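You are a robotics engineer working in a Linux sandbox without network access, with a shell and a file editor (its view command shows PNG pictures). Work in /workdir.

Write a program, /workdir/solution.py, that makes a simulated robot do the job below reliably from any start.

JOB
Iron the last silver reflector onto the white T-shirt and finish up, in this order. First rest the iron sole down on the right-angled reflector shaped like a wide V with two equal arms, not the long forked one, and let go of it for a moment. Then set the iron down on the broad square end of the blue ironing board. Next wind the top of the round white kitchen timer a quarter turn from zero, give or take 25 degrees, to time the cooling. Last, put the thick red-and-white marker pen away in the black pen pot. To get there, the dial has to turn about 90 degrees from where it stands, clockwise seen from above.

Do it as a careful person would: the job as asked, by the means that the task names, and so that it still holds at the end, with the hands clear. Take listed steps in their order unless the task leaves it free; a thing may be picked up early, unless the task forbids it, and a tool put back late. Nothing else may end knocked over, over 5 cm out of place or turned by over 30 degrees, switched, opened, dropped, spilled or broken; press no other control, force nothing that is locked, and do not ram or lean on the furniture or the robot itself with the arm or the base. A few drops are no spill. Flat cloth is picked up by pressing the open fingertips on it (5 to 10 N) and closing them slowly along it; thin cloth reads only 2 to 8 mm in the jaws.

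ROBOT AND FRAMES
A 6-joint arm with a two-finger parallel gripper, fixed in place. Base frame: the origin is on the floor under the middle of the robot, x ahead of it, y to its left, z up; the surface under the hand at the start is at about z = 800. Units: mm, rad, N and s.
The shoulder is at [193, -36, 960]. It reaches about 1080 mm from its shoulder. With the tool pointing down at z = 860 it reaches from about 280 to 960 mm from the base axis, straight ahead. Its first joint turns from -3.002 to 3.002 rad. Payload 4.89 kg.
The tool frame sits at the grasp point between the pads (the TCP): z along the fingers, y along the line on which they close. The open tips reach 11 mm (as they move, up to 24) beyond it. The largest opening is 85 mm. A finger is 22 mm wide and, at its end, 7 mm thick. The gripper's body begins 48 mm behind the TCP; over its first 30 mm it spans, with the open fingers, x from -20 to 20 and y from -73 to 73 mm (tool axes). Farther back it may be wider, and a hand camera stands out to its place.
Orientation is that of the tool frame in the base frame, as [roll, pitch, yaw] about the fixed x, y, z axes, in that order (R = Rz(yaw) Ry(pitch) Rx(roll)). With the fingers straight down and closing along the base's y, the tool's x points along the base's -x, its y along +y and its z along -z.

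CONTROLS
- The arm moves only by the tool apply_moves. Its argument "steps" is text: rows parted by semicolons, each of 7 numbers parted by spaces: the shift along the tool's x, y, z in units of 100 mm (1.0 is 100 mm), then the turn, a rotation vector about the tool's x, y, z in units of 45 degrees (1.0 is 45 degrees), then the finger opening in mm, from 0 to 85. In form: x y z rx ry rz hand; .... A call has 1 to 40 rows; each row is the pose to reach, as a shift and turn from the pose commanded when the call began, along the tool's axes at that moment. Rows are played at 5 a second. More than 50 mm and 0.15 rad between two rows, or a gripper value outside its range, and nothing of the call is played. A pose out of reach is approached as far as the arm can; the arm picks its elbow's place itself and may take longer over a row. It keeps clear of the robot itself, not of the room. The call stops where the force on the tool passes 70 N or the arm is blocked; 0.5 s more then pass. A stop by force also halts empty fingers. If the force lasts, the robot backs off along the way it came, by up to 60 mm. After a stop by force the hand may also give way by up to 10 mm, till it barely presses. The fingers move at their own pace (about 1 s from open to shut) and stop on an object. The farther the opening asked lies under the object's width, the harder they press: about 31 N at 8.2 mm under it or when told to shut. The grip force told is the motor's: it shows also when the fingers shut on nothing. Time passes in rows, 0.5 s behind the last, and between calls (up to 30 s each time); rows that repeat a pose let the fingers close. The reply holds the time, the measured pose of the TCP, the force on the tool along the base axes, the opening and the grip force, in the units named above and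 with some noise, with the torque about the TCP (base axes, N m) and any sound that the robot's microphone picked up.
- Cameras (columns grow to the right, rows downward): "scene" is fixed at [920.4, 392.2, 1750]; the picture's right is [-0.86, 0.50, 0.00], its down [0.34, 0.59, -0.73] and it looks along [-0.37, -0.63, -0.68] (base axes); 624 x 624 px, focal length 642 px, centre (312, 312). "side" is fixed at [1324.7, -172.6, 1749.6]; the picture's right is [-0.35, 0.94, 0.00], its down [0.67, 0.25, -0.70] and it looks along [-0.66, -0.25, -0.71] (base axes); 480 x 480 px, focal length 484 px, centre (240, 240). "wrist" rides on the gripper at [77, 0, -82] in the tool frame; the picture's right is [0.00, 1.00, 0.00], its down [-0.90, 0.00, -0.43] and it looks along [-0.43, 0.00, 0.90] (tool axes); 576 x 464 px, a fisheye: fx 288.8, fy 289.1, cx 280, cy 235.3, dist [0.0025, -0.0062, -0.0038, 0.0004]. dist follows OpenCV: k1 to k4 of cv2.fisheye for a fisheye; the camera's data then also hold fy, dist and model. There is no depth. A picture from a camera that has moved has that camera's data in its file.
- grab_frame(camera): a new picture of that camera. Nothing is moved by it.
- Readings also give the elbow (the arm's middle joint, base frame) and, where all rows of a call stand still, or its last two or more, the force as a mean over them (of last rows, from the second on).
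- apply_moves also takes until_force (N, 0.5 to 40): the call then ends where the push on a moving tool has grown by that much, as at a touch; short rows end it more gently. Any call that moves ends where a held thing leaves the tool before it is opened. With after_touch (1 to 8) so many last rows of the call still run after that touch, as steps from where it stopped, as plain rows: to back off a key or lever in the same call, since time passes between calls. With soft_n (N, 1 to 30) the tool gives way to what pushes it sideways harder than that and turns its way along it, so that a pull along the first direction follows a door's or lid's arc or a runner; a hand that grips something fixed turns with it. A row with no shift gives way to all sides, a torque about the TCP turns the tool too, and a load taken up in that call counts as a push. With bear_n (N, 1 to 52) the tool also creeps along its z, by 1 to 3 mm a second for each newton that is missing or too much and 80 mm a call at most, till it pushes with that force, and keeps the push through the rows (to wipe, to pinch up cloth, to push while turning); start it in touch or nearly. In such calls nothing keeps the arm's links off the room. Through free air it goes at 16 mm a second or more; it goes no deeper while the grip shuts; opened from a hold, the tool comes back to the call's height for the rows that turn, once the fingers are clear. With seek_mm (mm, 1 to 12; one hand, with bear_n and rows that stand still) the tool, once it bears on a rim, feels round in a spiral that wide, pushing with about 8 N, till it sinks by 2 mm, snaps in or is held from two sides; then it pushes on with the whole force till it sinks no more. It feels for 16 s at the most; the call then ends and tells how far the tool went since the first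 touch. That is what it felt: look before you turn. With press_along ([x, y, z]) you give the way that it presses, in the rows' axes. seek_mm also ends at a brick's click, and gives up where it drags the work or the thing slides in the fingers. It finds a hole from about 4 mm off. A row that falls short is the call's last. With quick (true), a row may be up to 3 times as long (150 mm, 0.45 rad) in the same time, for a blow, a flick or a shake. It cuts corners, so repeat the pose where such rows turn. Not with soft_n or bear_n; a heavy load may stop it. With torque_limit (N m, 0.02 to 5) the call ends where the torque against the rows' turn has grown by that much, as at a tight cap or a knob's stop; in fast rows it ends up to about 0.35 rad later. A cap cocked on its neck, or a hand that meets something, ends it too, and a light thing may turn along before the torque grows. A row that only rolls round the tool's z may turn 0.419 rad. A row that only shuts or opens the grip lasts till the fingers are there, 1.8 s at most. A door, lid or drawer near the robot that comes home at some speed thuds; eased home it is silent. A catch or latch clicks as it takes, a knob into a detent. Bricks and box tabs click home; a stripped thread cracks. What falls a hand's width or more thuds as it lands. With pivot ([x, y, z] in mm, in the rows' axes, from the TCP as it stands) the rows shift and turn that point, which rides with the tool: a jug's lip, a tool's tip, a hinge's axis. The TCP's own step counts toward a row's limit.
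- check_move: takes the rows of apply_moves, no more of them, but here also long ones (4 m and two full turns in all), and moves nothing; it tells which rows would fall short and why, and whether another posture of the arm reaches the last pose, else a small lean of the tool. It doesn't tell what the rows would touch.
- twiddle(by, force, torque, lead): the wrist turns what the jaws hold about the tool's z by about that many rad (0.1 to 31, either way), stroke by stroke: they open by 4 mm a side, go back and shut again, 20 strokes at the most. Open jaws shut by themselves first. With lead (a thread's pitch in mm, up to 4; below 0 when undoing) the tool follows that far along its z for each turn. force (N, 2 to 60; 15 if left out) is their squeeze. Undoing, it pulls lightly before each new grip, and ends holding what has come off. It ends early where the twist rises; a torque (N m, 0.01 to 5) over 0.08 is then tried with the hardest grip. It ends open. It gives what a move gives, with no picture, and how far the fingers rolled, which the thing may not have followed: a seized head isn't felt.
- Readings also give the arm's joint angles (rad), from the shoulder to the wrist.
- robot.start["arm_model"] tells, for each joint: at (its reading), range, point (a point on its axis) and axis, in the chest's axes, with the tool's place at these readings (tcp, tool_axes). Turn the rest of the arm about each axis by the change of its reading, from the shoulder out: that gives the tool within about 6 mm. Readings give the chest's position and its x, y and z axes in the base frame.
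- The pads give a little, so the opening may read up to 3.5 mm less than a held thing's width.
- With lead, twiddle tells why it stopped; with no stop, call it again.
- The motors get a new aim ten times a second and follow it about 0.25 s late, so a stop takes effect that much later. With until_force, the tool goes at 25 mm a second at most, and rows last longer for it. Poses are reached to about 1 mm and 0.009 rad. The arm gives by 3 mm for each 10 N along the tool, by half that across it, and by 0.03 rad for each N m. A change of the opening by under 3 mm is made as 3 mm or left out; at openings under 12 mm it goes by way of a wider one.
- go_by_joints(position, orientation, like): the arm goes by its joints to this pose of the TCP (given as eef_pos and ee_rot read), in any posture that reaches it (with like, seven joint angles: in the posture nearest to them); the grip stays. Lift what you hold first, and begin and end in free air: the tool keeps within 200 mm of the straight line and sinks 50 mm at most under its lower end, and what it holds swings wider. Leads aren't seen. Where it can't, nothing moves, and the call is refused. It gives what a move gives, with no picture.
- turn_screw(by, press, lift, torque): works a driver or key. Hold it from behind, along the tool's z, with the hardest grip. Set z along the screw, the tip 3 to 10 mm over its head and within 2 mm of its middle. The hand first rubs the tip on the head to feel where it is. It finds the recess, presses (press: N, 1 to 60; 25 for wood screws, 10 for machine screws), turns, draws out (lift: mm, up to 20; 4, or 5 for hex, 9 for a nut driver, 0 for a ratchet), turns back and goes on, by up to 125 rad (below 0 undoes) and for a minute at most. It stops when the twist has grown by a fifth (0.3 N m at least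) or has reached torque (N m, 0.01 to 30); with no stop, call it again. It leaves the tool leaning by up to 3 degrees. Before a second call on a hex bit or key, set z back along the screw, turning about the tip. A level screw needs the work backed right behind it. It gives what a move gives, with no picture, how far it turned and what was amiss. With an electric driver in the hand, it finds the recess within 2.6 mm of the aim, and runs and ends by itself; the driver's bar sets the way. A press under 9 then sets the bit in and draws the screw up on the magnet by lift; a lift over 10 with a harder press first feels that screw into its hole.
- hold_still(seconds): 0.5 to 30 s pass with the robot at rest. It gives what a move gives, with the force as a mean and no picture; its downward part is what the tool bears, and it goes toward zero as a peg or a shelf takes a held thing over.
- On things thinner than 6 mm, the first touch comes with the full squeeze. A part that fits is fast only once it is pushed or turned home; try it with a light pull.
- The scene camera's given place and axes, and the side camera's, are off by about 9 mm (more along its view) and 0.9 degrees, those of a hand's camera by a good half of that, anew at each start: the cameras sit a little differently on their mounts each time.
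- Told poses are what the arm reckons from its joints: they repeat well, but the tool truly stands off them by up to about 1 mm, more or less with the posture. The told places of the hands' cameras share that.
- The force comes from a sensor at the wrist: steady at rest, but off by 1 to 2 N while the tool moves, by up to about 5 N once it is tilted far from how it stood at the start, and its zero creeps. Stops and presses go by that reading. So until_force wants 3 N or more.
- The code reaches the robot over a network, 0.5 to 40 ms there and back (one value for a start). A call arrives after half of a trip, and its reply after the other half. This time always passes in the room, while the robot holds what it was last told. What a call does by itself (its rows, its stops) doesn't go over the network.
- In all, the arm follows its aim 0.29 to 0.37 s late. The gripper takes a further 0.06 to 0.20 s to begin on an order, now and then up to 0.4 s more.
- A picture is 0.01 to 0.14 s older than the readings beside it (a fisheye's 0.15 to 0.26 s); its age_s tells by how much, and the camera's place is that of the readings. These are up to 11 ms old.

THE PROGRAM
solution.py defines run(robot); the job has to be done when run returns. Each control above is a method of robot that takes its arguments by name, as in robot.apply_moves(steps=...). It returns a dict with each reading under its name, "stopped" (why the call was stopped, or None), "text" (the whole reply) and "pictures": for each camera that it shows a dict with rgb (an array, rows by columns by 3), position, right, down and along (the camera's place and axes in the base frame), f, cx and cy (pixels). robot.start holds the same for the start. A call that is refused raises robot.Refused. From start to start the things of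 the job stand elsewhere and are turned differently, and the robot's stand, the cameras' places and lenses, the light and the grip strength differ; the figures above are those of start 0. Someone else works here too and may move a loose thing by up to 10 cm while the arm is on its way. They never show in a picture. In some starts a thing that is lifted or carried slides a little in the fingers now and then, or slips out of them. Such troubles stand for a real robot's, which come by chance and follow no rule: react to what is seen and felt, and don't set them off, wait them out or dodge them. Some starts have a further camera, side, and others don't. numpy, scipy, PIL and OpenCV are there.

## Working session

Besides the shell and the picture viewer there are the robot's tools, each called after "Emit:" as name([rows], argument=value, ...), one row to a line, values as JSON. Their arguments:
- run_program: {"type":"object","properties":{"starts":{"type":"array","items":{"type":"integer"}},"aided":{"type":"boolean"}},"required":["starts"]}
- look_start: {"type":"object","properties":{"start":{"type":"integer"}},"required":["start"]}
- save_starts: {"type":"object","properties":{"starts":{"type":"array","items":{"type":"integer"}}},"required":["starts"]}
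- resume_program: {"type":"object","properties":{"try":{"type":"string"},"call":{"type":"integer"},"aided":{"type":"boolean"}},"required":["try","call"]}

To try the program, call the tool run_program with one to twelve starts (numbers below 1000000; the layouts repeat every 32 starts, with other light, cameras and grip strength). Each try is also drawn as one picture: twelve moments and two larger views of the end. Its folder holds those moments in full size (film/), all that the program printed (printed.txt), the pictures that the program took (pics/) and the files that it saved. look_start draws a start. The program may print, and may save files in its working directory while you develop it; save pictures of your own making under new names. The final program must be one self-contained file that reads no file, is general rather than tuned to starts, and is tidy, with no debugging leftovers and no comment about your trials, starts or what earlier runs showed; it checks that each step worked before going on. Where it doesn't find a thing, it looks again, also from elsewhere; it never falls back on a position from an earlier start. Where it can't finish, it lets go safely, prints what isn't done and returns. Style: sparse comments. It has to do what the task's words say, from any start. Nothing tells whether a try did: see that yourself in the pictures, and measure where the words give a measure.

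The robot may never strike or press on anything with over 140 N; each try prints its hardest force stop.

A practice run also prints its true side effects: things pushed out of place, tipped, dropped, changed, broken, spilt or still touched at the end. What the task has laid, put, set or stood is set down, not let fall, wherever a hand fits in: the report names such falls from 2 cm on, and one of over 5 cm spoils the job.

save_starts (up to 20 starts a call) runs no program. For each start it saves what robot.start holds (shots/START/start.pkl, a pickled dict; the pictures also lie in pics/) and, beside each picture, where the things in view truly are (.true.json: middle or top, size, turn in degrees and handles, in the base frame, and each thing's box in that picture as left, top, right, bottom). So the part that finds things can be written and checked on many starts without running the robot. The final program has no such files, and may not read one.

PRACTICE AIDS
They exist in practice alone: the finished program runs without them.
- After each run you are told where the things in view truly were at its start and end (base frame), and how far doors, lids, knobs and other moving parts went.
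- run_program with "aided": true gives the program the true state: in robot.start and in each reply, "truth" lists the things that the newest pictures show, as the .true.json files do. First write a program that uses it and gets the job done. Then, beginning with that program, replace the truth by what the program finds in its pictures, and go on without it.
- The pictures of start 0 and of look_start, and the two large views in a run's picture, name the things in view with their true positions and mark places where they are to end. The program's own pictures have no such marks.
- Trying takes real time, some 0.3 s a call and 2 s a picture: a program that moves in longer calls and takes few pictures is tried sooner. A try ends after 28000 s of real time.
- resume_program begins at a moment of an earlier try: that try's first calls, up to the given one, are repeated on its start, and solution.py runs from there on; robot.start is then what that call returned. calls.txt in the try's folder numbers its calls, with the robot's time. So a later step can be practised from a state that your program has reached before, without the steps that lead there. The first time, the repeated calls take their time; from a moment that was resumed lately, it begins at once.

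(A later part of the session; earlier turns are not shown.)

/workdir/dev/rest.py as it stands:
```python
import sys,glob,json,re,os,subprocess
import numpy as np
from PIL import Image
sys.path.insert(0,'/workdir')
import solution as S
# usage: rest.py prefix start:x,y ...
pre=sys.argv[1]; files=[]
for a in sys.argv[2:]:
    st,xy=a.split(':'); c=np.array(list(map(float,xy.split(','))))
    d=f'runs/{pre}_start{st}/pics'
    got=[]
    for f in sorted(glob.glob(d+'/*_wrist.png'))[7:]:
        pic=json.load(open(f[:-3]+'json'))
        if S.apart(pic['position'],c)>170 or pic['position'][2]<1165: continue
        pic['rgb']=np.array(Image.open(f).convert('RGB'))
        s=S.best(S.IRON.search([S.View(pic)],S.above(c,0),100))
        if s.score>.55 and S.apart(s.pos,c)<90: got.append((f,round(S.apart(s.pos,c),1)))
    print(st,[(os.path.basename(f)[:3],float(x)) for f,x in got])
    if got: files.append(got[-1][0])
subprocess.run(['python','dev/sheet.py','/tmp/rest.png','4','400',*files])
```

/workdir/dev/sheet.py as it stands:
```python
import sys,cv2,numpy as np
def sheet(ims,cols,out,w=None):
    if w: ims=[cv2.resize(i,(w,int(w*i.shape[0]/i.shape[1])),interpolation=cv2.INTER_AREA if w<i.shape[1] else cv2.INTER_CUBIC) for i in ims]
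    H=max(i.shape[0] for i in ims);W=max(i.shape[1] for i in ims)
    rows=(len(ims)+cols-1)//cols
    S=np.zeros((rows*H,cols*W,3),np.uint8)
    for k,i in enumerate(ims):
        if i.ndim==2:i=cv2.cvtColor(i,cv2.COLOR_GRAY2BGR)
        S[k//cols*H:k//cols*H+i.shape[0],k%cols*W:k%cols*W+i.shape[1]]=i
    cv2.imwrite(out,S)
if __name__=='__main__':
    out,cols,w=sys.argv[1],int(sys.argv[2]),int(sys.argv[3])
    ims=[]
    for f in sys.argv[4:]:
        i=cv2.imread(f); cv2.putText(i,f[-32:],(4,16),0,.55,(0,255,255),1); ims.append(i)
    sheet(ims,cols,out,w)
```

View /tmp/cut.png

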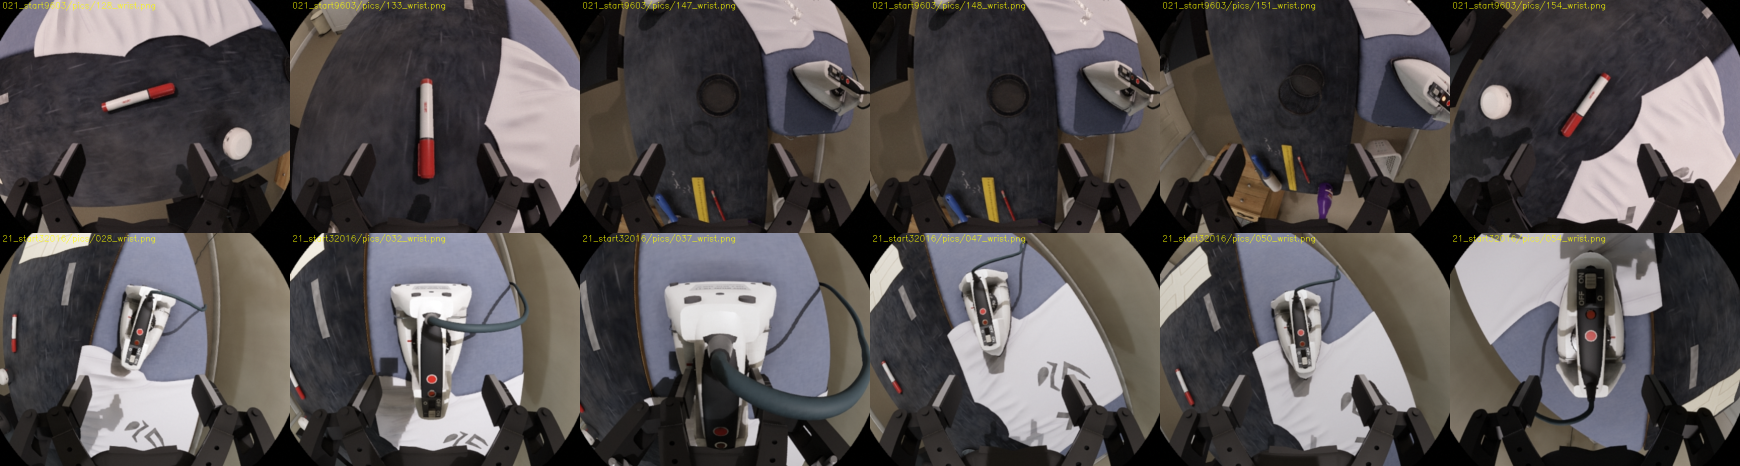

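Emit:
run_program(starts=[35217,38419,41620,44821,48024,51225,54426,57628,60829,64030])

```text
start 35217: the program ran to its end; ended at 258 s after 135 calls; force stops 0; side effects: none; picture: runs/022_start35217/film.png
truly, at the start (base frame, mm): iron middle [793.0, 676.0, 872.0], turned -1.0 degrees; chevron reflector middle [765.0, -30.0, 803.0], its own corners [[739.0, 8.0, 804.0], [739.0, -68.0, 805.0], [801.0, -30.0, 802.0], [801.0, -30.0, 802.0]], 100% lying open; ironing board square end top [820.0, -270.0, 800.0], turned -90.0 degrees; dial middle [409.0, 414.0, 848.0], turned to 0.0 degrees (shut 0.0, open 355.0); laundry marker middle [353.0, 151.0, 809.0], turned -113.0 degrees; pen pot middle [303.0, -94.0, 849.0], turned -158.0 degrees
truly, at the end (base frame, mm): iron middle [802.0, -273.0, 872.0], turned 160.0 degrees; chevron reflector middle [765.0, -30.0, 802.0], its own corners [[739.0, 8.0, 803.0], [739.0, -68.0, 802.0], [802.0, -30.0, 802.0], [802.0, -30.0, 802.0]], 100% lying open; ironing board square end top [820.0, -270.0, 800.0], turned -90.0 degrees; dial middle [412.0, 413.0, 848.0], turned to 89.8 degrees (shut 0.0, open 355.0); laundry marker middle [304.0, -93.0, 872.0], turned 75.0 degrees; pen pot middle [303.0, -94.0, 849.0], turned -158.0 degrees
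truly, parts that move: dial turns from 0 (shut) to 355 (open) degrees: 0 at the start, 0 to 96 on the way, 89.8 at the end; iron heat dial turns from 0 (shut) to 270 (open) degrees: 200 at the start, 200 to 200 on the way, 200 at the end; iron power slider slides from 0 (shut) to 13 (open) mm: 13 at the start, 13 to 13 on the way, 13 at the end
Trouble: the fingers missed the iron's handle or caught its cord.
All done.

start 38419: the program ran to its end; ended at 233 s after 119 calls; force stops 0; side effects: none; picture: runs/022_start38419/film.png
truly, at the start (base frame, mm): iron middle [878.0, 520.0, 872.0], turned -57.0 degrees; chevron reflector middle [765.0, -80.0, 803.0], its own corners [[739.0, -42.0, 804.0], [739.0, -118.0, 805.0], [801.0, -80.0, 802.0], [801.0, -80.0, 802.0]], 100% lying open; ironing board square end top [820.0, -320.0, 800.0], turned -90.0 degrees; dial middle [518.0, 294.0, 848.0], turned to 0.0 degrees (shut 0.0, open 355.0); laundry marker middle [322.0, 476.0, 809.0], turned 20.0 degrees; pen pot middle [361.0, -10.0, 849.0], turned 164.0 degrees; kitchen timer middle [518.0, 294.0, 817.0], turned -120.0 degrees
truly, at the end (base frame, mm): iron middle [803.0, -320.0, 872.0], turned 157.0 degrees; chevron reflector middle [765.0, -80.0, 802.0], its own corners [[738.0, -43.0, 804.0], [739.0, -118.0, 802.0], [801.0, -80.0, 802.0], [801.0, -80.0, 802.0]], 100% lying open; ironing board square end top [820.0, -320.0, 800.0], turned -90.0 degrees; dial middle [521.0, 292.0, 848.0], turned to 92.9 degrees (shut 0.0, open 355.0); laundry marker middle [360.0, -11.0, 872.0], turned -86.0 degrees; pen pot middle [361.0, -10.0, 849.0], turned 164.0 degrees; kitchen timer middle [521.0, 292.0, 817.0], turned -121.0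 degrees
truly, parts that move: dial turns from 0 (shut) to 355 (open) degrees: 0 at the start, 0 to 99.7 on the way, 92.9 at the end; iron heat dial turns from 0 (shut) to 270 (open) degrees: 200 at the start, 200 to 200 on the way, 200 at the end; iron power slider slides from 0 (shut) to 13 (open) mm: 13 at the start, 13 to 13 on the way, 13 at the end
All done.

start 41620: the program ran to its end; ended at 231 s after 119 calls; force stops 0; side effects: none; picture: runs/022_start41620/film.png
truly, at the start (base frame, mm): iron middle [993.0, -160.0, 872.0], turned -25.0 degrees; chevron reflector middle [485.0, -668.0, 803.0], its own corners [[492.0, -623.0, 804.0], [439.0, -676.0, 805.0], [510.0, -694.0, 802.0], [510.0, -694.0, 802.0]], 100% lying open; ironing board square end top [354.0, -877.0, 800.0], turned -135.0 degrees; dial middle [431.0, -277.0, 848.0], turned to 0.0 degrees (shut 0.0, open 355.0); laundry marker middle [547.0, -193.0, 809.0], turned 75.0 degrees; pen pot middle [233.0, -445.0, 849.0], turned 66.0 degrees; kitchen timer middle [431.0, -277.0, 817.0], turned 119.0 degrees
truly, at the end (base frame, mm): iron middle [334.0, -871.0, 872.0], turned 108.0 degrees; chevron reflector middle [485.0, -669.0, 802.0], its own corners [[493.0, -623.0, 803.0], [439.0, -676.0, 802.0], [510.0, -694.0, 802.0], [510.0, -694.0, 802.0]], 100% lying open; ironing board square end top [354.0, -877.0, 800.0], turned -135.0 degrees; dial middle [431.0, -278.0, 848.0], turned to 92.5 degrees (shut 0.0, open 355.0); laundry marker middle [234.0, -443.0, 872.0], turned 72.0 degrees; pen pot middle [233.0, -445.0, 849.0], turned 66.0 degrees; kitchen timer middle [431.0, -278.0, 817.0], turned 119.0 degrees; iron power slider middle [316.0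, -816.0, 927.0], slid to 13.0 (shut 0.0, open 13.0); drop-shaped reflector middle [628.0, -544.0, 802.0], its own corners [[636.0, -529.0, 802.0], [598.0, -543.0, 802.0], [632.0, -561.0, 802.0], [658.0, -543.0, 802.0]], 100% lying open; wavy reflector middle [633.0, -577.0, 802.0], its own corners [[671.0, -548.0, 802.0], [587.0, -608.0, 802.0], [592.0, -610.0, 802.0], [672.0, -581.0, 802.0]], 100% lying open
truly, parts that move: dial turns from 0 (shut) to 355 (open) degrees: 0 at the start, 0 to 99.7 on the way, 92.5 at the end; iron heat dial turns from 0 (shut) to 270 (open) degrees: 200 at the start, 200 to 200 on the way, 200 at the end; iron power slider slides from 0 (shut) to 13 (open) mm: 13 at the start, 13 to 13 on the way, 13 at the end
All done.

start 44821: the program ran to its end; ended at 245 s after 124 calls; force stops 0; side effects: none; picture: runs/022_start44821/film.png
truly, at the start (base frame, mm): iron middle [862.0, 603.0, 872.0], turned -75.0 degrees; chevron reflector middle [815.0, -80.0, 803.0], its own corners [[789.0, -42.0, 804.0], [789.0, -118.0, 805.0], [851.0, -80.0, 802.0], [851.0, -80.0, 802.0]], 100% lying open; ironing board square end top [870.0, -320.0, 800.0], turned -90.0 degrees; dial middle [434.0, 168.0, 848.0], turned to 0.0 degrees (shut 0.0, open 355.0); laundry marker middle [490.0, 345.0, 809.0], turned -95.0 degrees; pen pot middle [334.0, -258.0, 849.0], turned 22.0 degrees; kitchen timer middle [434.0, 168.0, 817.0], turned -17.0 degrees
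truly, at the end (base frame, mm): iron middle [850.0, -325.0, 872.0], turned 159.0 degrees; chevron reflector middle [815.0, -80.0, 802.0], its own corners [[789.0, -42.0, 803.0], [788.0, -118.0, 802.0], [851.0, -80.0, 802.0], [851.0, -80.0, 802.0]], 100% lying open; ironing board square end top [870.0, -320.0, 800.0], turned -90.0 degrees; dial middle [435.0, 170.0, 848.0], turned to 92.5 degrees (shut 0.0, open 355.0); laundry marker middle [333.0, -257.0, 872.0], turned 80.0 degrees; pen pot middle [334.0, -258.0, 849.0], turned 22.0 degrees; kitchen timer middle [435.0, 170.0, 817.0], turned -19.0 degrees
truly, parts that move: dial turns from 0 (shut) to 355 (open) degrees: 0 at the start, 0 to 99.8 on the way, 92.5 at the end; iron power slider slides from 0 (shut) to 13 (open) mm: 13 at the start, 13 to 13 on the way, 13 at the end; iron heat dial turns from 0 (shut) to 270 (open) degrees: 200 at the start, 200 to 200 on the way, 200 at the end
All done.

start 48024: the program ran to its end; ended at 226 s after 121 calls; force stops 0; side effects: none; picture: runs/022_start48024/film.png
truly, at the start (base frame, mm): iron middle [974.0, -99.0, 872.0], turned -136.0 degrees; chevron reflector middle [520.0, -633.0, 803.0], its own corners [[528.0, -588.0, 804.0], [474.0, -641.0, 805.0], [545.0, -659.0, 802.0], [545.0, -659.0, 802.0]], 100% lying open; ironing board square end top [389.0, -841.0, 800.0], turned -135.0 degrees; dial middle [341.0, -328.0, 848.0], turned to 0.0 degrees (shut 0.0, open 355.0); laundry marker middle [636.0, 30.0, 809.0], turned 150.0 degrees; pen pot middle [202.0, -278.0, 849.0], turned 123.0 degrees
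truly, at the end (base frame, mm): iron middle [366.0, -836.0, 872.0], turned 111.0 degrees; chevron reflector middle [520.0, -633.0, 802.0], its own corners [[528.0, -588.0, 804.0], [475.0, -641.0, 802.0], [546.0, -659.0, 802.0], [546.0, -659.0, 802.0]], 100% lying open; ironing board square end top [389.0, -841.0, 800.0], turned -135.0 degrees; dial middle [341.0, -330.0, 848.0], turned to 94.2 degrees (shut 0.0, open 355.0); laundry marker middle [198.0, -277.0, 872.0], turned 131.0 degrees; pen pot middle [202.0, -278.0, 849.0], turned 123.0 degrees; kitchen timer middle [341.0, -330.0, 817.0], turned 170.0 degrees
truly, parts that move: dial turns from 0 (shut) to 355 (open) degrees: 0 at the start, 0 to 100.5 on the way, 94.2 at the end; iron power slider slides from 0 (shut) to 13 (open) mm: 13 at the start, 13 to 13 on the way, 13 at the end; iron heat dial turns from 0 (shut) to 270 (open) degrees: 200 at the start, 200 to 200 on the way, 200 at the end
All done.

start 51225: the program ran to its end; ended at 320 s after 172 calls; force stops 0; side effects: none; picture: runs/022_start51225/film.png
truly, at the start (base frame, mm): iron middle [935.0, -210.0, 873.0], turned -149.0 degrees; chevron reflector middle [591.0, -633.0, 803.0], its own corners [[599.0, -587.0, 804.0], [545.0, -641.0, 804.0], [616.0, -659.0, 802.0], [616.0, -659.0, 802.0]], 100% lying open; ironing board square end top [460.0, -841.0, 800.0], turned -135.0 degrees; dial middle [394.0, -419.0, 848.0], turned to 0.0 degrees (shut 0.0, open 355.0); laundry marker middle [772.0, 47.0, 809.0], turned -82.0 degrees; pen pot middle [285.0, -390.0, 849.0], turned 34.0 degrees; kitchen timer middle [394.0, -419.0, 817.0], turned 28.0 degrees
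truly, at the end (base frame, mm): iron middle [457.0, -824.0, 872.0], turned 117.0 degrees; chevron reflector middle [591.0, -633.0, 802.0], its own corners [[599.0, -587.0, 804.0], [545.0, -641.0, 802.0], [616.0, -659.0, 802.0], [616.0, -659.0, 802.0]], 100% lying open; ironing board square end top [460.0, -841.0, 800.0], turned -135.0 degrees; dial middle [396.0, -423.0, 848.0], turned to 84.9 degrees (shut 0.0, open 355.0); laundry marker middle [276.0, -394.0, 872.0], turned 60.0 degrees; pen pot middle [285.0, -390.0, 849.0], turned 34.0 degrees; kitchen timer middle [396.0, -423.0, 817.0], turned 28.0 degrees; iron power slider middle [431.0, -773.0, 927.0], slid to 13.0 (shut 0.0, open 13.0)
truly, parts that move: dial turns from 0 (shut) to 355 (open) degrees: 0 at the start, 0 to 99.7 on the way, 84.9 at the end; iron power slider slides from 0 (shut) to 13 (open) mm: 13 at the start, 13 to 13 on the way, 13 at the end; iron heat dial turns from 0 (shut) to 270 (open) degrees: 200 at the start, 200 to 200 on the way, 200 at the end
Trouble: a move was cut short.
Trouble: a move was cut short.
All done.

start 54426: the program ran to its end; ended at 302 s after 166 calls; force stops 0; side effects: none; picture: runs/022_start54426/film.png
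truly, at the start (base frame, mm): iron middle [920.0, -349.0, 872.0], turned -19.0 degrees; chevron reflector middle [485.0, -668.0, 803.0], its own corners [[492.0, -623.0, 804.0], [439.0, -676.0, 805.0], [510.0, -694.0, 802.0], [510.0, -694.0, 802.0]], 100% lying open; ironing board square end top [354.0, -877.0, 800.0], turned -135.0 degrees; dial middle [284.0, -452.0, 848.0], turned to 0.0 degrees (shut 0.0, open 355.0); laundry marker middle [263.0, -205.0, 809.0], turned -148.0 degrees; pen pot middle [144.0, -428.0, 849.0], turned 3.0 degrees; kitchen timer middle [284.0, -452.0, 817.0], turned 9.0 degrees
truly, at the end (base frame, mm): iron middle [336.0, -869.0, 872.0], turned 108.0 degrees; chevron reflector middle [485.0, -669.0, 802.0], its own corners [[493.0, -623.0, 804.0], [439.0, -676.0, 802.0], [511.0, -694.0, 802.0], [511.0, -694.0, 802.0]], 100% lying open; ironing board square end top [354.0, -877.0, 800.0], turned -135.0 degrees; dial middle [284.0, -452.0, 848.0], turned to 91.0 degrees (shut 0.0, open 355.0); laundry marker middle [141.0, -427.0, 872.0], turned 39.0 degrees; pen pot middle [144.0, -428.0, 849.0], turned 3.0 degrees; kitchen timer middle [284.0, -452.0, 817.0], turned 6.0 degrees; iron power slider middle [318.0, -815.0, 927.0], slid to 13.0 (shut 0.0, open 13.0)
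truly, parts that move: dial turns from 0 (shut) to 355 (open) degrees: 0 at the start, 0 to 98.6 on the way, 91 at the end; iron heat dial turns from 0 (shut) to 270 (open) degrees: 200 at the start, 200 to 200 on the way, 200 at the end; iron power slider slides from 0 (shut) to 13 (open) mm: 13 at the start, 13 to 13 on the way, 13 at the end
Trouble: a move was cut short.
Trouble: the fingers missed the iron's handle or caught its cord.
Trouble: a move was cut short.
All done.

start 57628: the program ran to its end; ended at 245 s after 120 calls; force stops 0; side effects: none; picture: runs/022_start57628/film.png
truly, at the start (base frame, mm): iron middle [879.0, -264.0, 872.0], turned -107.0 degrees; chevron reflector middle [485.0, -668.0, 803.0], its own corners [[492.0, -623.0, 804.0], [439.0, -676.0, 805.0], [510.0, -694.0, 802.0], [510.0, -694.0, 802.0]], 100% lying open; ironing board square end top [354.0, -877.0, 800.0], turned -135.0 degrees; dial middle [257.0, -197.0, 848.0], turned to 0.0 degrees (shut 0.0, open 355.0); laundry marker middle [448.0, -194.0, 809.0], turned 178.0 degrees; pen pot middle [122.0, -530.0, 849.0], turned -37.0 degrees; kitchen timer middle [257.0, -197.0, 817.0], turned 83.0 degrees
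truly, at the end (base frame, mm): iron middle [340.0, -866.0, 872.0], turned 108.0 degrees; chevron reflector middle [485.0, -668.0, 802.0], its own corners [[492.0, -623.0, 804.0], [439.0, -676.0, 802.0], [510.0, -694.0, 802.0], [510.0, -694.0, 802.0]], 100% lying open; ironing board square end top [354.0, -877.0, 800.0], turned -135.0 degrees; dial middle [256.0, -197.0, 848.0], turned to 92.6 degrees (shut 0.0, open 355.0); laundry marker middle [123.0, -530.0, 871.0], turned -154.0 degrees; pen pot middle [122.0, -530.0, 849.0], turned -37.0 degrees; iron power slider middle [322.0, -812.0, 927.0], slid to 13.0 (shut 0.0, open 13.0); iron heat dial middle [347.0, -886.0, 868.0], turned to 200.0 degrees (shut 0.0, open 270.0); kitchen timer middle [256.0, -197.0, 817.0], turned 82.0 degrees
truly, parts that move: dial turns from 0 (shut) to 355 (open) degrees: 0 at the start, 0 to 99.9 on the way, 92.6 at the end; iron power slider slides from 0 (shut) to 13 (open) mm: 13 at the start, 13 to 13 on the way, 13 at the end; iron heat dial turns from 0 (shut) to 270 (open) degrees: 200 at the start, 200 to 200 on the way, 200 at the end
All done.

start 60829: the program ran to its end; ended at 271 s after 132 calls; force stops 0; side effects: none; picture: runs/022_start60829/film.png
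truly, at the start (base frame, mm): iron middle [842.0, 578.0, 872.0], turned 162.0 degrees; chevron reflector middle [765.0, -30.0, 803.0], its own corners [[739.0, 8.0, 804.0], [739.0, -68.0, 805.0], [801.0, -30.0, 802.0], [801.0, -30.0, 802.0]], 100% lying open; ironing board square end top [820.0, -270.0, 800.0], turned -90.0 degrees; dial middle [338.0, 246.0, 848.0], turned to 0.0 degrees (shut 0.0, open 355.0); laundry marker middle [413.0, 398.0, 809.0], turned 74.0 degrees; pen pot middle [320.0, -261.0, 849.0], turned -94.0 degrees; drop-shaped reflector middle [779.0, 159.0, 802.0], its own corners [[773.0, 175.0, 802.0], [757.0, 139.0, 802.0], [793.0, 150.0, 802.0], [800.0, 181.0, 802.0]], 100% lying open; wavy reflector middle [806.0, 140.0, 802.0], its own corners [[812.0, 186.0, 802.0], [795.0, 85.0, 802.0], [800.0, 87.0, 802.0], [836.0, 164.0, 802.0]], 100% lying open; forked reflector middle [864.0, 98.0, 802.0], its own corners [[822.0, 115.0, 802.0], [822.0, 115.0, 802.0], [902.0, 54.0, 802.0], [856.0, 158.0, 802.0]], 100% lying open; t-shirt middle [843.0, 119.0, 779.0], its own corners [[631.0, 418.0, 803.0], [642.0, -177.0, 803.0], [1015.0, -105.0, 597.0], [1015.0, 342.0, 597.0]], 72% lying open; kitchen timer middle [338.0, 246.0, 817.0], turned 93.0 degrees
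truly, at the end (base frame, mm): iron middle [806.0, -276.0, 872.0], turned 160.0 degrees; chevron reflector middle [765.0, -30.0, 802.0], its own corners [[739.0, 8.0, 803.0], [739.0, -68.0, 802.0], [801.0, -30.0, 802.0], [801.0, -30.0, 802.0]], 100% lying open; ironing board square end top [820.0, -270.0, 800.0], turned -90.0 degrees; dial middle [339.0, 251.0, 848.0], turned to 91.7 degrees (shut 0.0, open 355.0); laundry marker middle [322.0, -262.0, 872.0], turned 62.0 degrees; pen pot middle [320.0, -261.0, 849.0], turned -94.0 degrees; iron power slider middle [753.0, -257.0, 927.0], slid to 13.0 (shut 0.0, open 13.0)
truly, parts that move: dial turns from 0 (shut) to 355 (open) degrees: 0 at the start, 0 to 99.4 on the way, 91.7 at the end; iron power slider slides from 0 (shut) to 13 (open) mm: 13 at the start, 13 to 13 on the way, 13 at the end; iron heat dial turns from 0 (shut) to 270 (open) degrees: 200 at the start, 200 to 200 on the way, 200 at the end
All done.

start 64030: the program ran to its end; ended at 229 s after 119 calls; force stops 0; side effects: none; picture: runs/022_start64030/film.png
truly, at the start (base frame, mm): iron middle [981.0, -270.0, 872.0], turned 41.0 degrees; chevron reflector middle [379.0, -775.0, 803.0], its own corners [[386.0, -729.0, 804.0], [333.0, -782.0, 805.0], [404.0, -800.0, 802.0], [404.0, -800.0, 802.0]], 100% lying open; ironing board square end top [248.0, -983.0, 800.0], turned -135.0 degrees; dial middle [202.0, -250.0, 848.0], turned to 0.0 degrees (shut 0.0, open 355.0); laundry marker middle [335.0, -290.0, 809.0], turned -58.0 degrees; pen pot middle [132.0, -429.0, 849.0], turned -127.0 degrees; drop-shaped reflector middle [522.0, -650.0, 802.0], its own corners [[530.0, -635.0, 802.0], [492.0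, -649.0, 802.0], [526.0, -667.0, 802.0], [552.0, -649.0, 802.0]], 100% lying open; kitchen timer middle [202.0, -250.0, 817.0], turned 157.0 degrees; wavy reflector middle [527.0, -683.0, 802.0], its own corners [[565.0, -654.0, 802.0], [481.0, -714.0, 802.0], [486.0, -716.0, 802.0], [566.0, -687.0, 802.0]], 100% lying open
truly, at the end (base frame, mm): iron middle [233.0, -974.0, 872.0], turned 100.0 degrees; chevron reflector middle [379.0, -775.0, 802.0], its own corners [[386.0, -729.0, 803.0], [333.0, -782.0, 802.0], [404.0, -800.0, 802.0], [404.0, -800.0, 802.0]], 100% lying open; ironing board square end top [248.0, -983.0, 800.0], turned -135.0 degrees; dial middle [201.0, -252.0, 848.0], turned to 88.8 degrees (shut 0.0, open 355.0); laundry marker middle [131.0, -431.0, 872.0], turned -126.0 degrees; pen pot middle [132.0, -429.0, 849.0], turned -127.0 degrees; kitchen timer middle [201.0, -252.0, 817.0], turned 152.0 degrees
truly, parts that move: dial turns from 0 (shut) to 355 (open) degrees: 0 at the start, 0 to 95.1 on the way, 88.8 at the end; iron heat dial turns from 0 (shut) to 270 (open) degrees: 200 at the start, 200 to 200 on the way, 200 at the end; iron power slider slides from 0 (shut) to 13 (open) mm: 13 at the start, 13 to 13 on the way, 13 at the end
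All done.
```

```bash
cd /workdir && python dev/rest.py 022 35217:765,-30 38419:765,-80 41620:485,-668 44821:815,-80 48024:520,-633 51225:591,-633 54426:485,-668 57628:485,-668 60829:765,-30 64030:379,-775; for s in 51225 54426; do echo $s; awk '{printf "%s:%s%s ", $1,$2,substr($4,1,1)}' runs/022_start$s/calls.txt; echo; done; python dev/sheet.py /tmp/ends.png 8 220 $(for d in runs/02[012]_*; do ls $d/pics/*_wrist.png | tail -1; done); python dev/sheet.py /tmp/cut.png 9 200 $(ls runs/022_start51225/pics/*_wrist.png | tail -21 | head -18) $(ls runs/022_start54426/pics/*_wrist.png | sed -n 8,25p); cmp solution.py runs/022_start64030/solution.py && echo same; cat runs/02[012]_*/printed.txt | sort | uniq -c; grep -l Trouble runs/02[012]_*/printed.txt | wc -l
```

```text
35217 [('051', 10.1), ('063', 12.9)]
38419 [('056', 4.7)]
41620 [('054', 20.9)]
44821 [('053', 10.9)]
48024 [('053', 7.1)]
51225 [('056', 4.8)]
54426 [('073', 3.0), ('090', 6.6), ('108', 29.6), ('111', 29.8)]
57628 [('056', 3.8)]
60829 [('053', 7.9)]
64030 [('055', 14.1)]
51225
1:0.0g 2:0.1g 3:0.8c 4:6.5a 5:6.5g 6:6.5c 7:11.6a 8:11.6g 9:11.7c 10:15.1a 11:15.1g 12:15.2c 13:20.2a 14:20.3g 15:20.3c 16:25.2a 17:25.2g 18:39.1c 19:44.0a 20:44.0g 21:44.1c 22:46.0a 23:46.0g 24:46.2c 25:51.2a 26:51.2g 27:51.5c 28:53.7a 29:53.7g 30:55.3a 31:58.6a 32:59.5a 33:59.5g 34:61.2a 35:63.6a 36:69.7a 37:73.3a 38:74.6a 39:75.9a 40:79.0a 41:80.8a 42:82.9h 43:82.9c 44:85.2a 45:85.2g 46:85.5c 47:87.7a 48:87.7g 49:89.3a 50:92.4a 51:93.3a 52:93.3g 53:95.0a 54:97.4a 55:101.7a 56:106.0a 57:107.2a 58:108.5a 59:111.0a 60:112.8a 61:114.9h 62:114.9c 63:117.0a 64:117.0g 65:117.3c 66:120.3a 67:120.3g 68:120.5c 69:123.8a 70:123.8g 71:123.9c 72:127.0a 73:127.0g 74:127.0c 75:131.1a 76:131.1g 77:131.2c 78:139.8a 79:140.7a 80:140.7g 81:140.8c 82:148.1a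 83:148.1g 84:151.9a 85:154.4a 86:156.1a 87:160.5a 88:162.2a 89:163.9a 90:165.1a 91:166.4a 92:172.7a 93:173.5a 94:175.2a 95:176.8a 96:176.8c 97:184.1a 98:184.1g 99:184.2c 100:187.7a 101:187.7g 102:192.2c 103:197.6a 104:197.6g 105:197.8c 106:206.5a 107:209.6a 108:209.6g 109:211.4a 110:215.6a 111:216.4a 112:218.1a 113:219.6a 114:219.6c 115:221.2a 116:223.2a 117:225.1a 118:225.1c 119:231.4a 120:231.4g 121:231.5g 122:231.6c 123:235.4a 124:235.4g 125:235.5c 126:240.6a 127:240.6g 128:240.8c 129:244.9a 130:244.9g 131:246.8a 132:250.6a 133:251.5a 134:253.3a 135:254.8a 136:254.8c 137:256.2a 138:258.3a 139:260.1a 140:260.2c 141:266.2a 142:266.3g 143:266.4g 144:266.4c 145:270.3a 146:270.3g 147:270.4c 148:275.5a 149:275.5g 150:275.7c 151:279.8a 152:279.8g 153:281.6a 154:285.7a 155:286.6a 156:288.4a 157:289.9a 158:289.9c 159:298.0a 160:298.0g 161:302.9a 162:307.6a 163:307.6g 164:309.3a 165:311.2a 166:311.2c 167:316.7a 168:316.7g 169:316.8g 170:316.9c 171:319.7a 172:319.8g 
54426
1:0.0g 2:0.1g 3:0.7c 4:6.8a 5:6.8g 6:6.8c 7:12.1a 8:12.1g 9:12.2c 10:15.8a 11:15.8g 12:15.9c 13:21.4a 14:21.4g 15:21.4c 16:26.1a 17:26.1g 18:38.3c 19:43.1a 20:43.2g 21:43.4c 22:48.2a 23:48.3g 24:48.6c 25:51.1a 26:51.1g 27:52.8a 28:56.1a 29:57.1a 30:57.1g 31:59.1a 32:61.9a 33:63.8a 34:65.6a 35:65.7c 36:68.2a 37:68.2g 38:68.5c 39:70.5a 40:70.5g 41:72.2a 42:75.3a 43:76.1a 44:76.1g 45:77.8a 46:80.3a 47:88.9a 48:91.4a 49:94.9a 50:96.1a 51:97.4a 52:98.6a 53:101.6a 54:103.5a 55:105.5h 56:105.5c 57:108.4a 58:108.4g 59:108.7c 60:117.4a 61:118.6a 62:118.7g 63:120.3a 64:123.5a 65:125.2a 66:125.2g 67:131.3a 68:133.8a 69:135.7a 70:135.7c 71:138.0a 72:138.0g 73:138.3c 74:140.8a 75:140.8g 76:142.8a 77:145.9a 78:147.9a 79:147.9g 80:149.6a 81:152.1a 82:154.0a 83:156.0a 84:157.9a 85:157.9c 86:160.6a 87:160.6g 88:160.8c 89:162.7a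 90:162.7g 91:163.0c 92:165.3a 93:165.3g 94:167.3a 95:170.6a 96:172.6a 97:172.6g 98:174.5a 99:177.0a 100:180.4a 101:184.7a 102:185.9a 103:187.2a 104:189.7a 105:191.5a 106:193.6h 107:193.6c 108:195.7a 109:195.7g 110:195.9c 111:199.0a 112:199.0g 113:199.2c 114:202.6a 115:202.7g 116:202.8c 117:205.8a 118:205.9g 119:206.0c 120:208.6a 121:208.7g 122:212.4a 123:214.3a 124:215.9a 125:220.4a 126:222.2a 127:224.1a 128:225.5a 129:226.8a 130:233.2a 131:234.1a 132:236.4a 133:238.0a 134:238.1c 135:246.7a 136:251.4a 137:251.4g 138:251.5c 139:255.0a 140:255.0g 141:258.1c 142:261.3a 143:261.4g 144:261.6c 145:265.4a 146:265.4g 147:267.3a 148:271.3a 149:272.2a 150:274.0a 151:275.5a 152:275.5c 153:281.5a 154:281.5g 155:286.4a 156:291.0a 157:291.0g 158:292.9a 159:294.7a 160:294.8c 161:299.2a 162:299.3g 163:299.4g 164:299.4c 165:302.1a 166:302.1g 
same
     32 All done.
      7 Trouble: a move was cut short.
      6 Trouble: the fingers missed the iron's handle or caught its cord.
      1 Trouble: the fingers missed the marker.
      1 Trouble: the iron does not stand where it should.
      2 Trouble: the marker is no longer where it was.
11
```

View /tmp/rest.png

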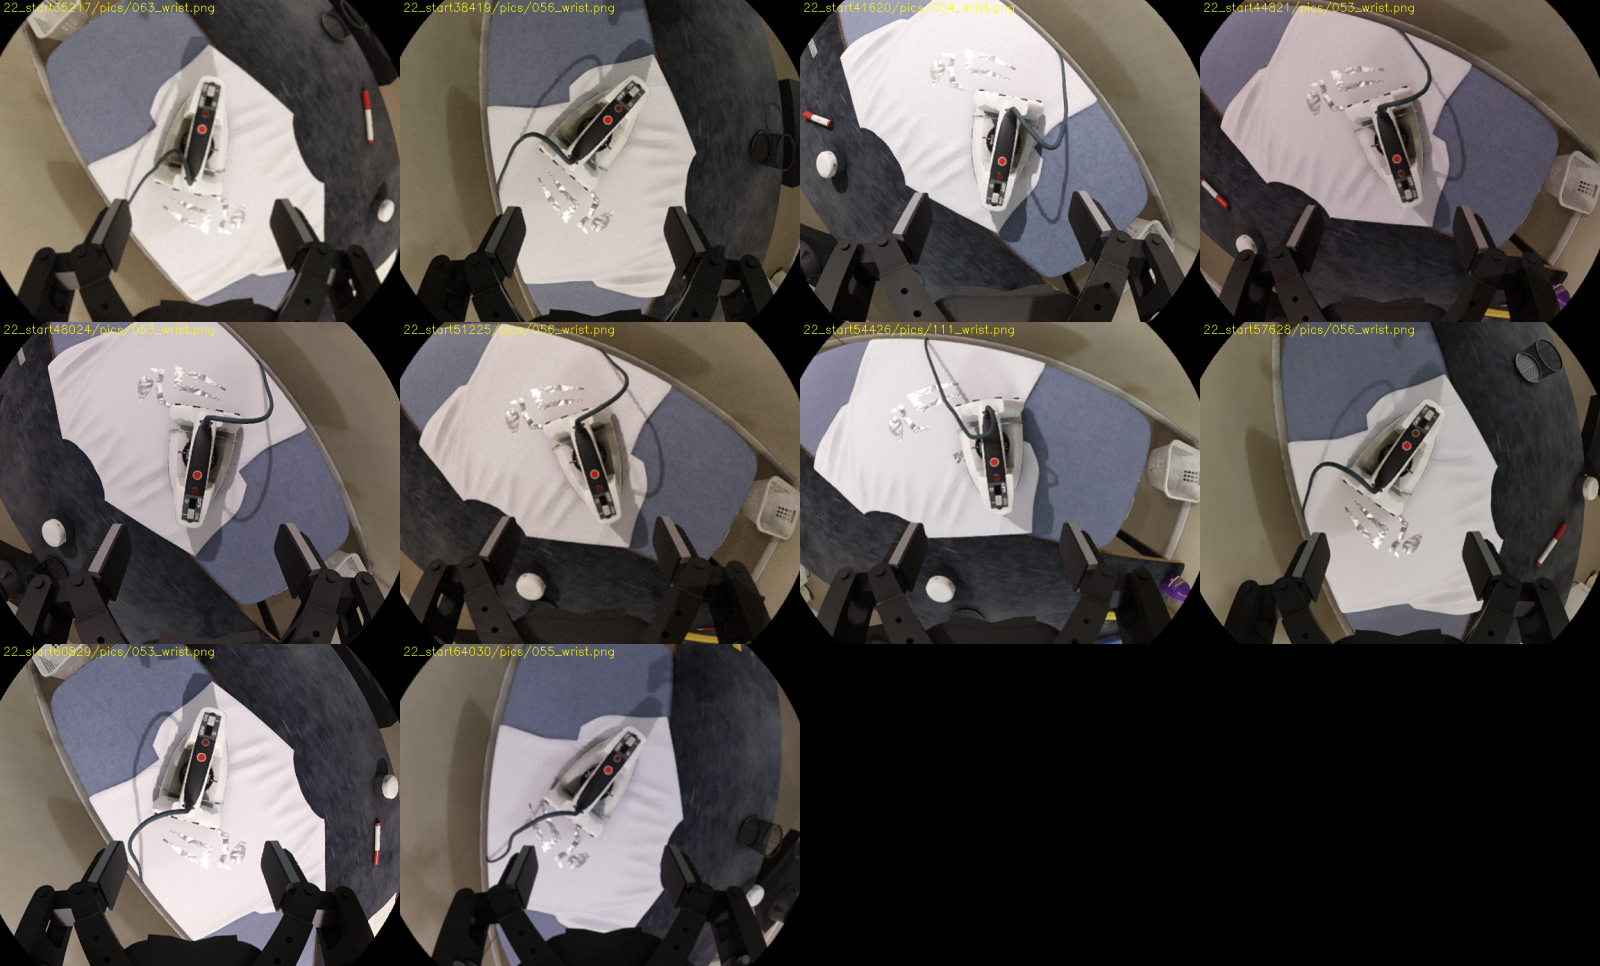

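View /tmp/ends.png

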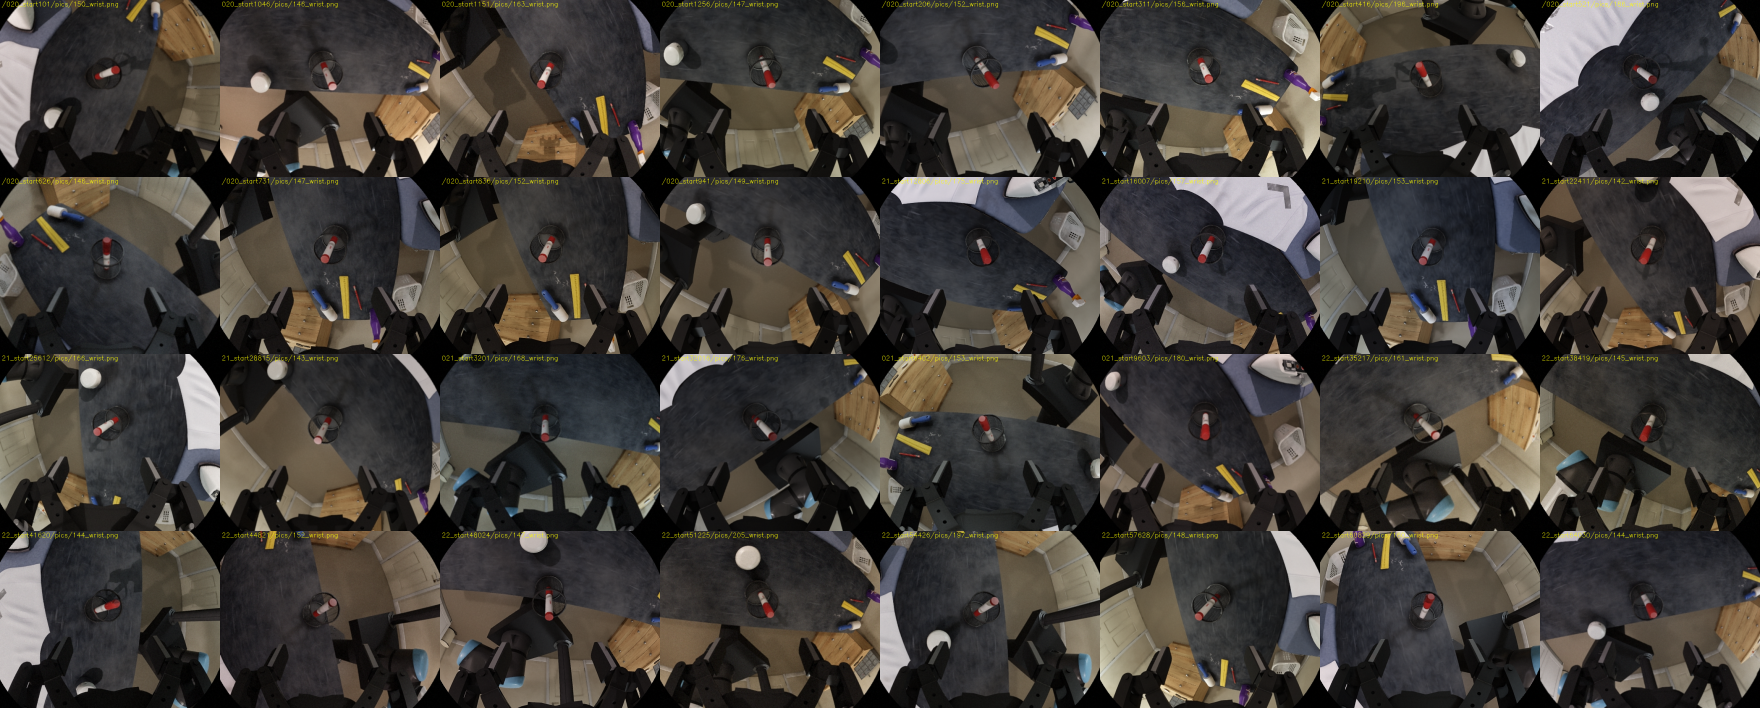

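View /tmp/cut.png

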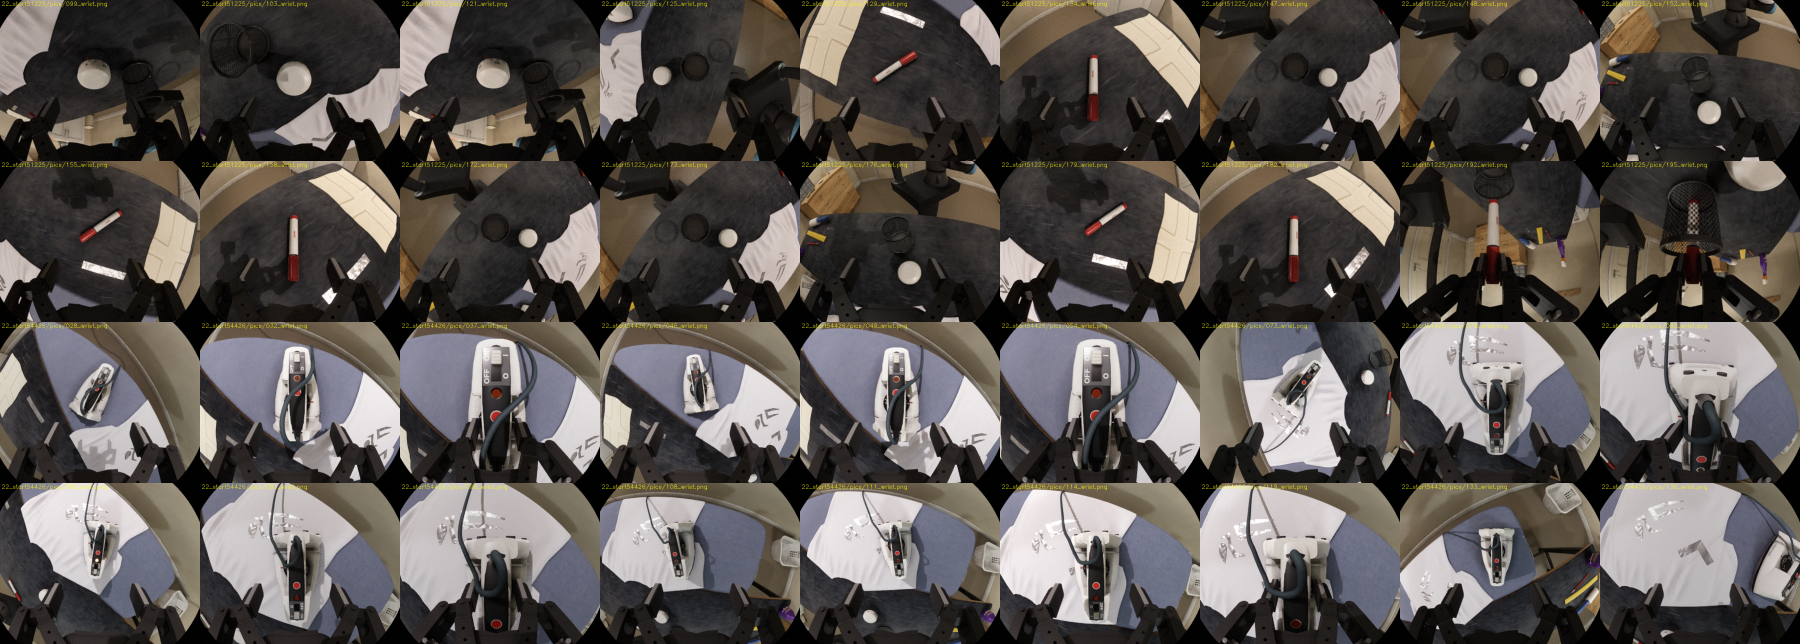

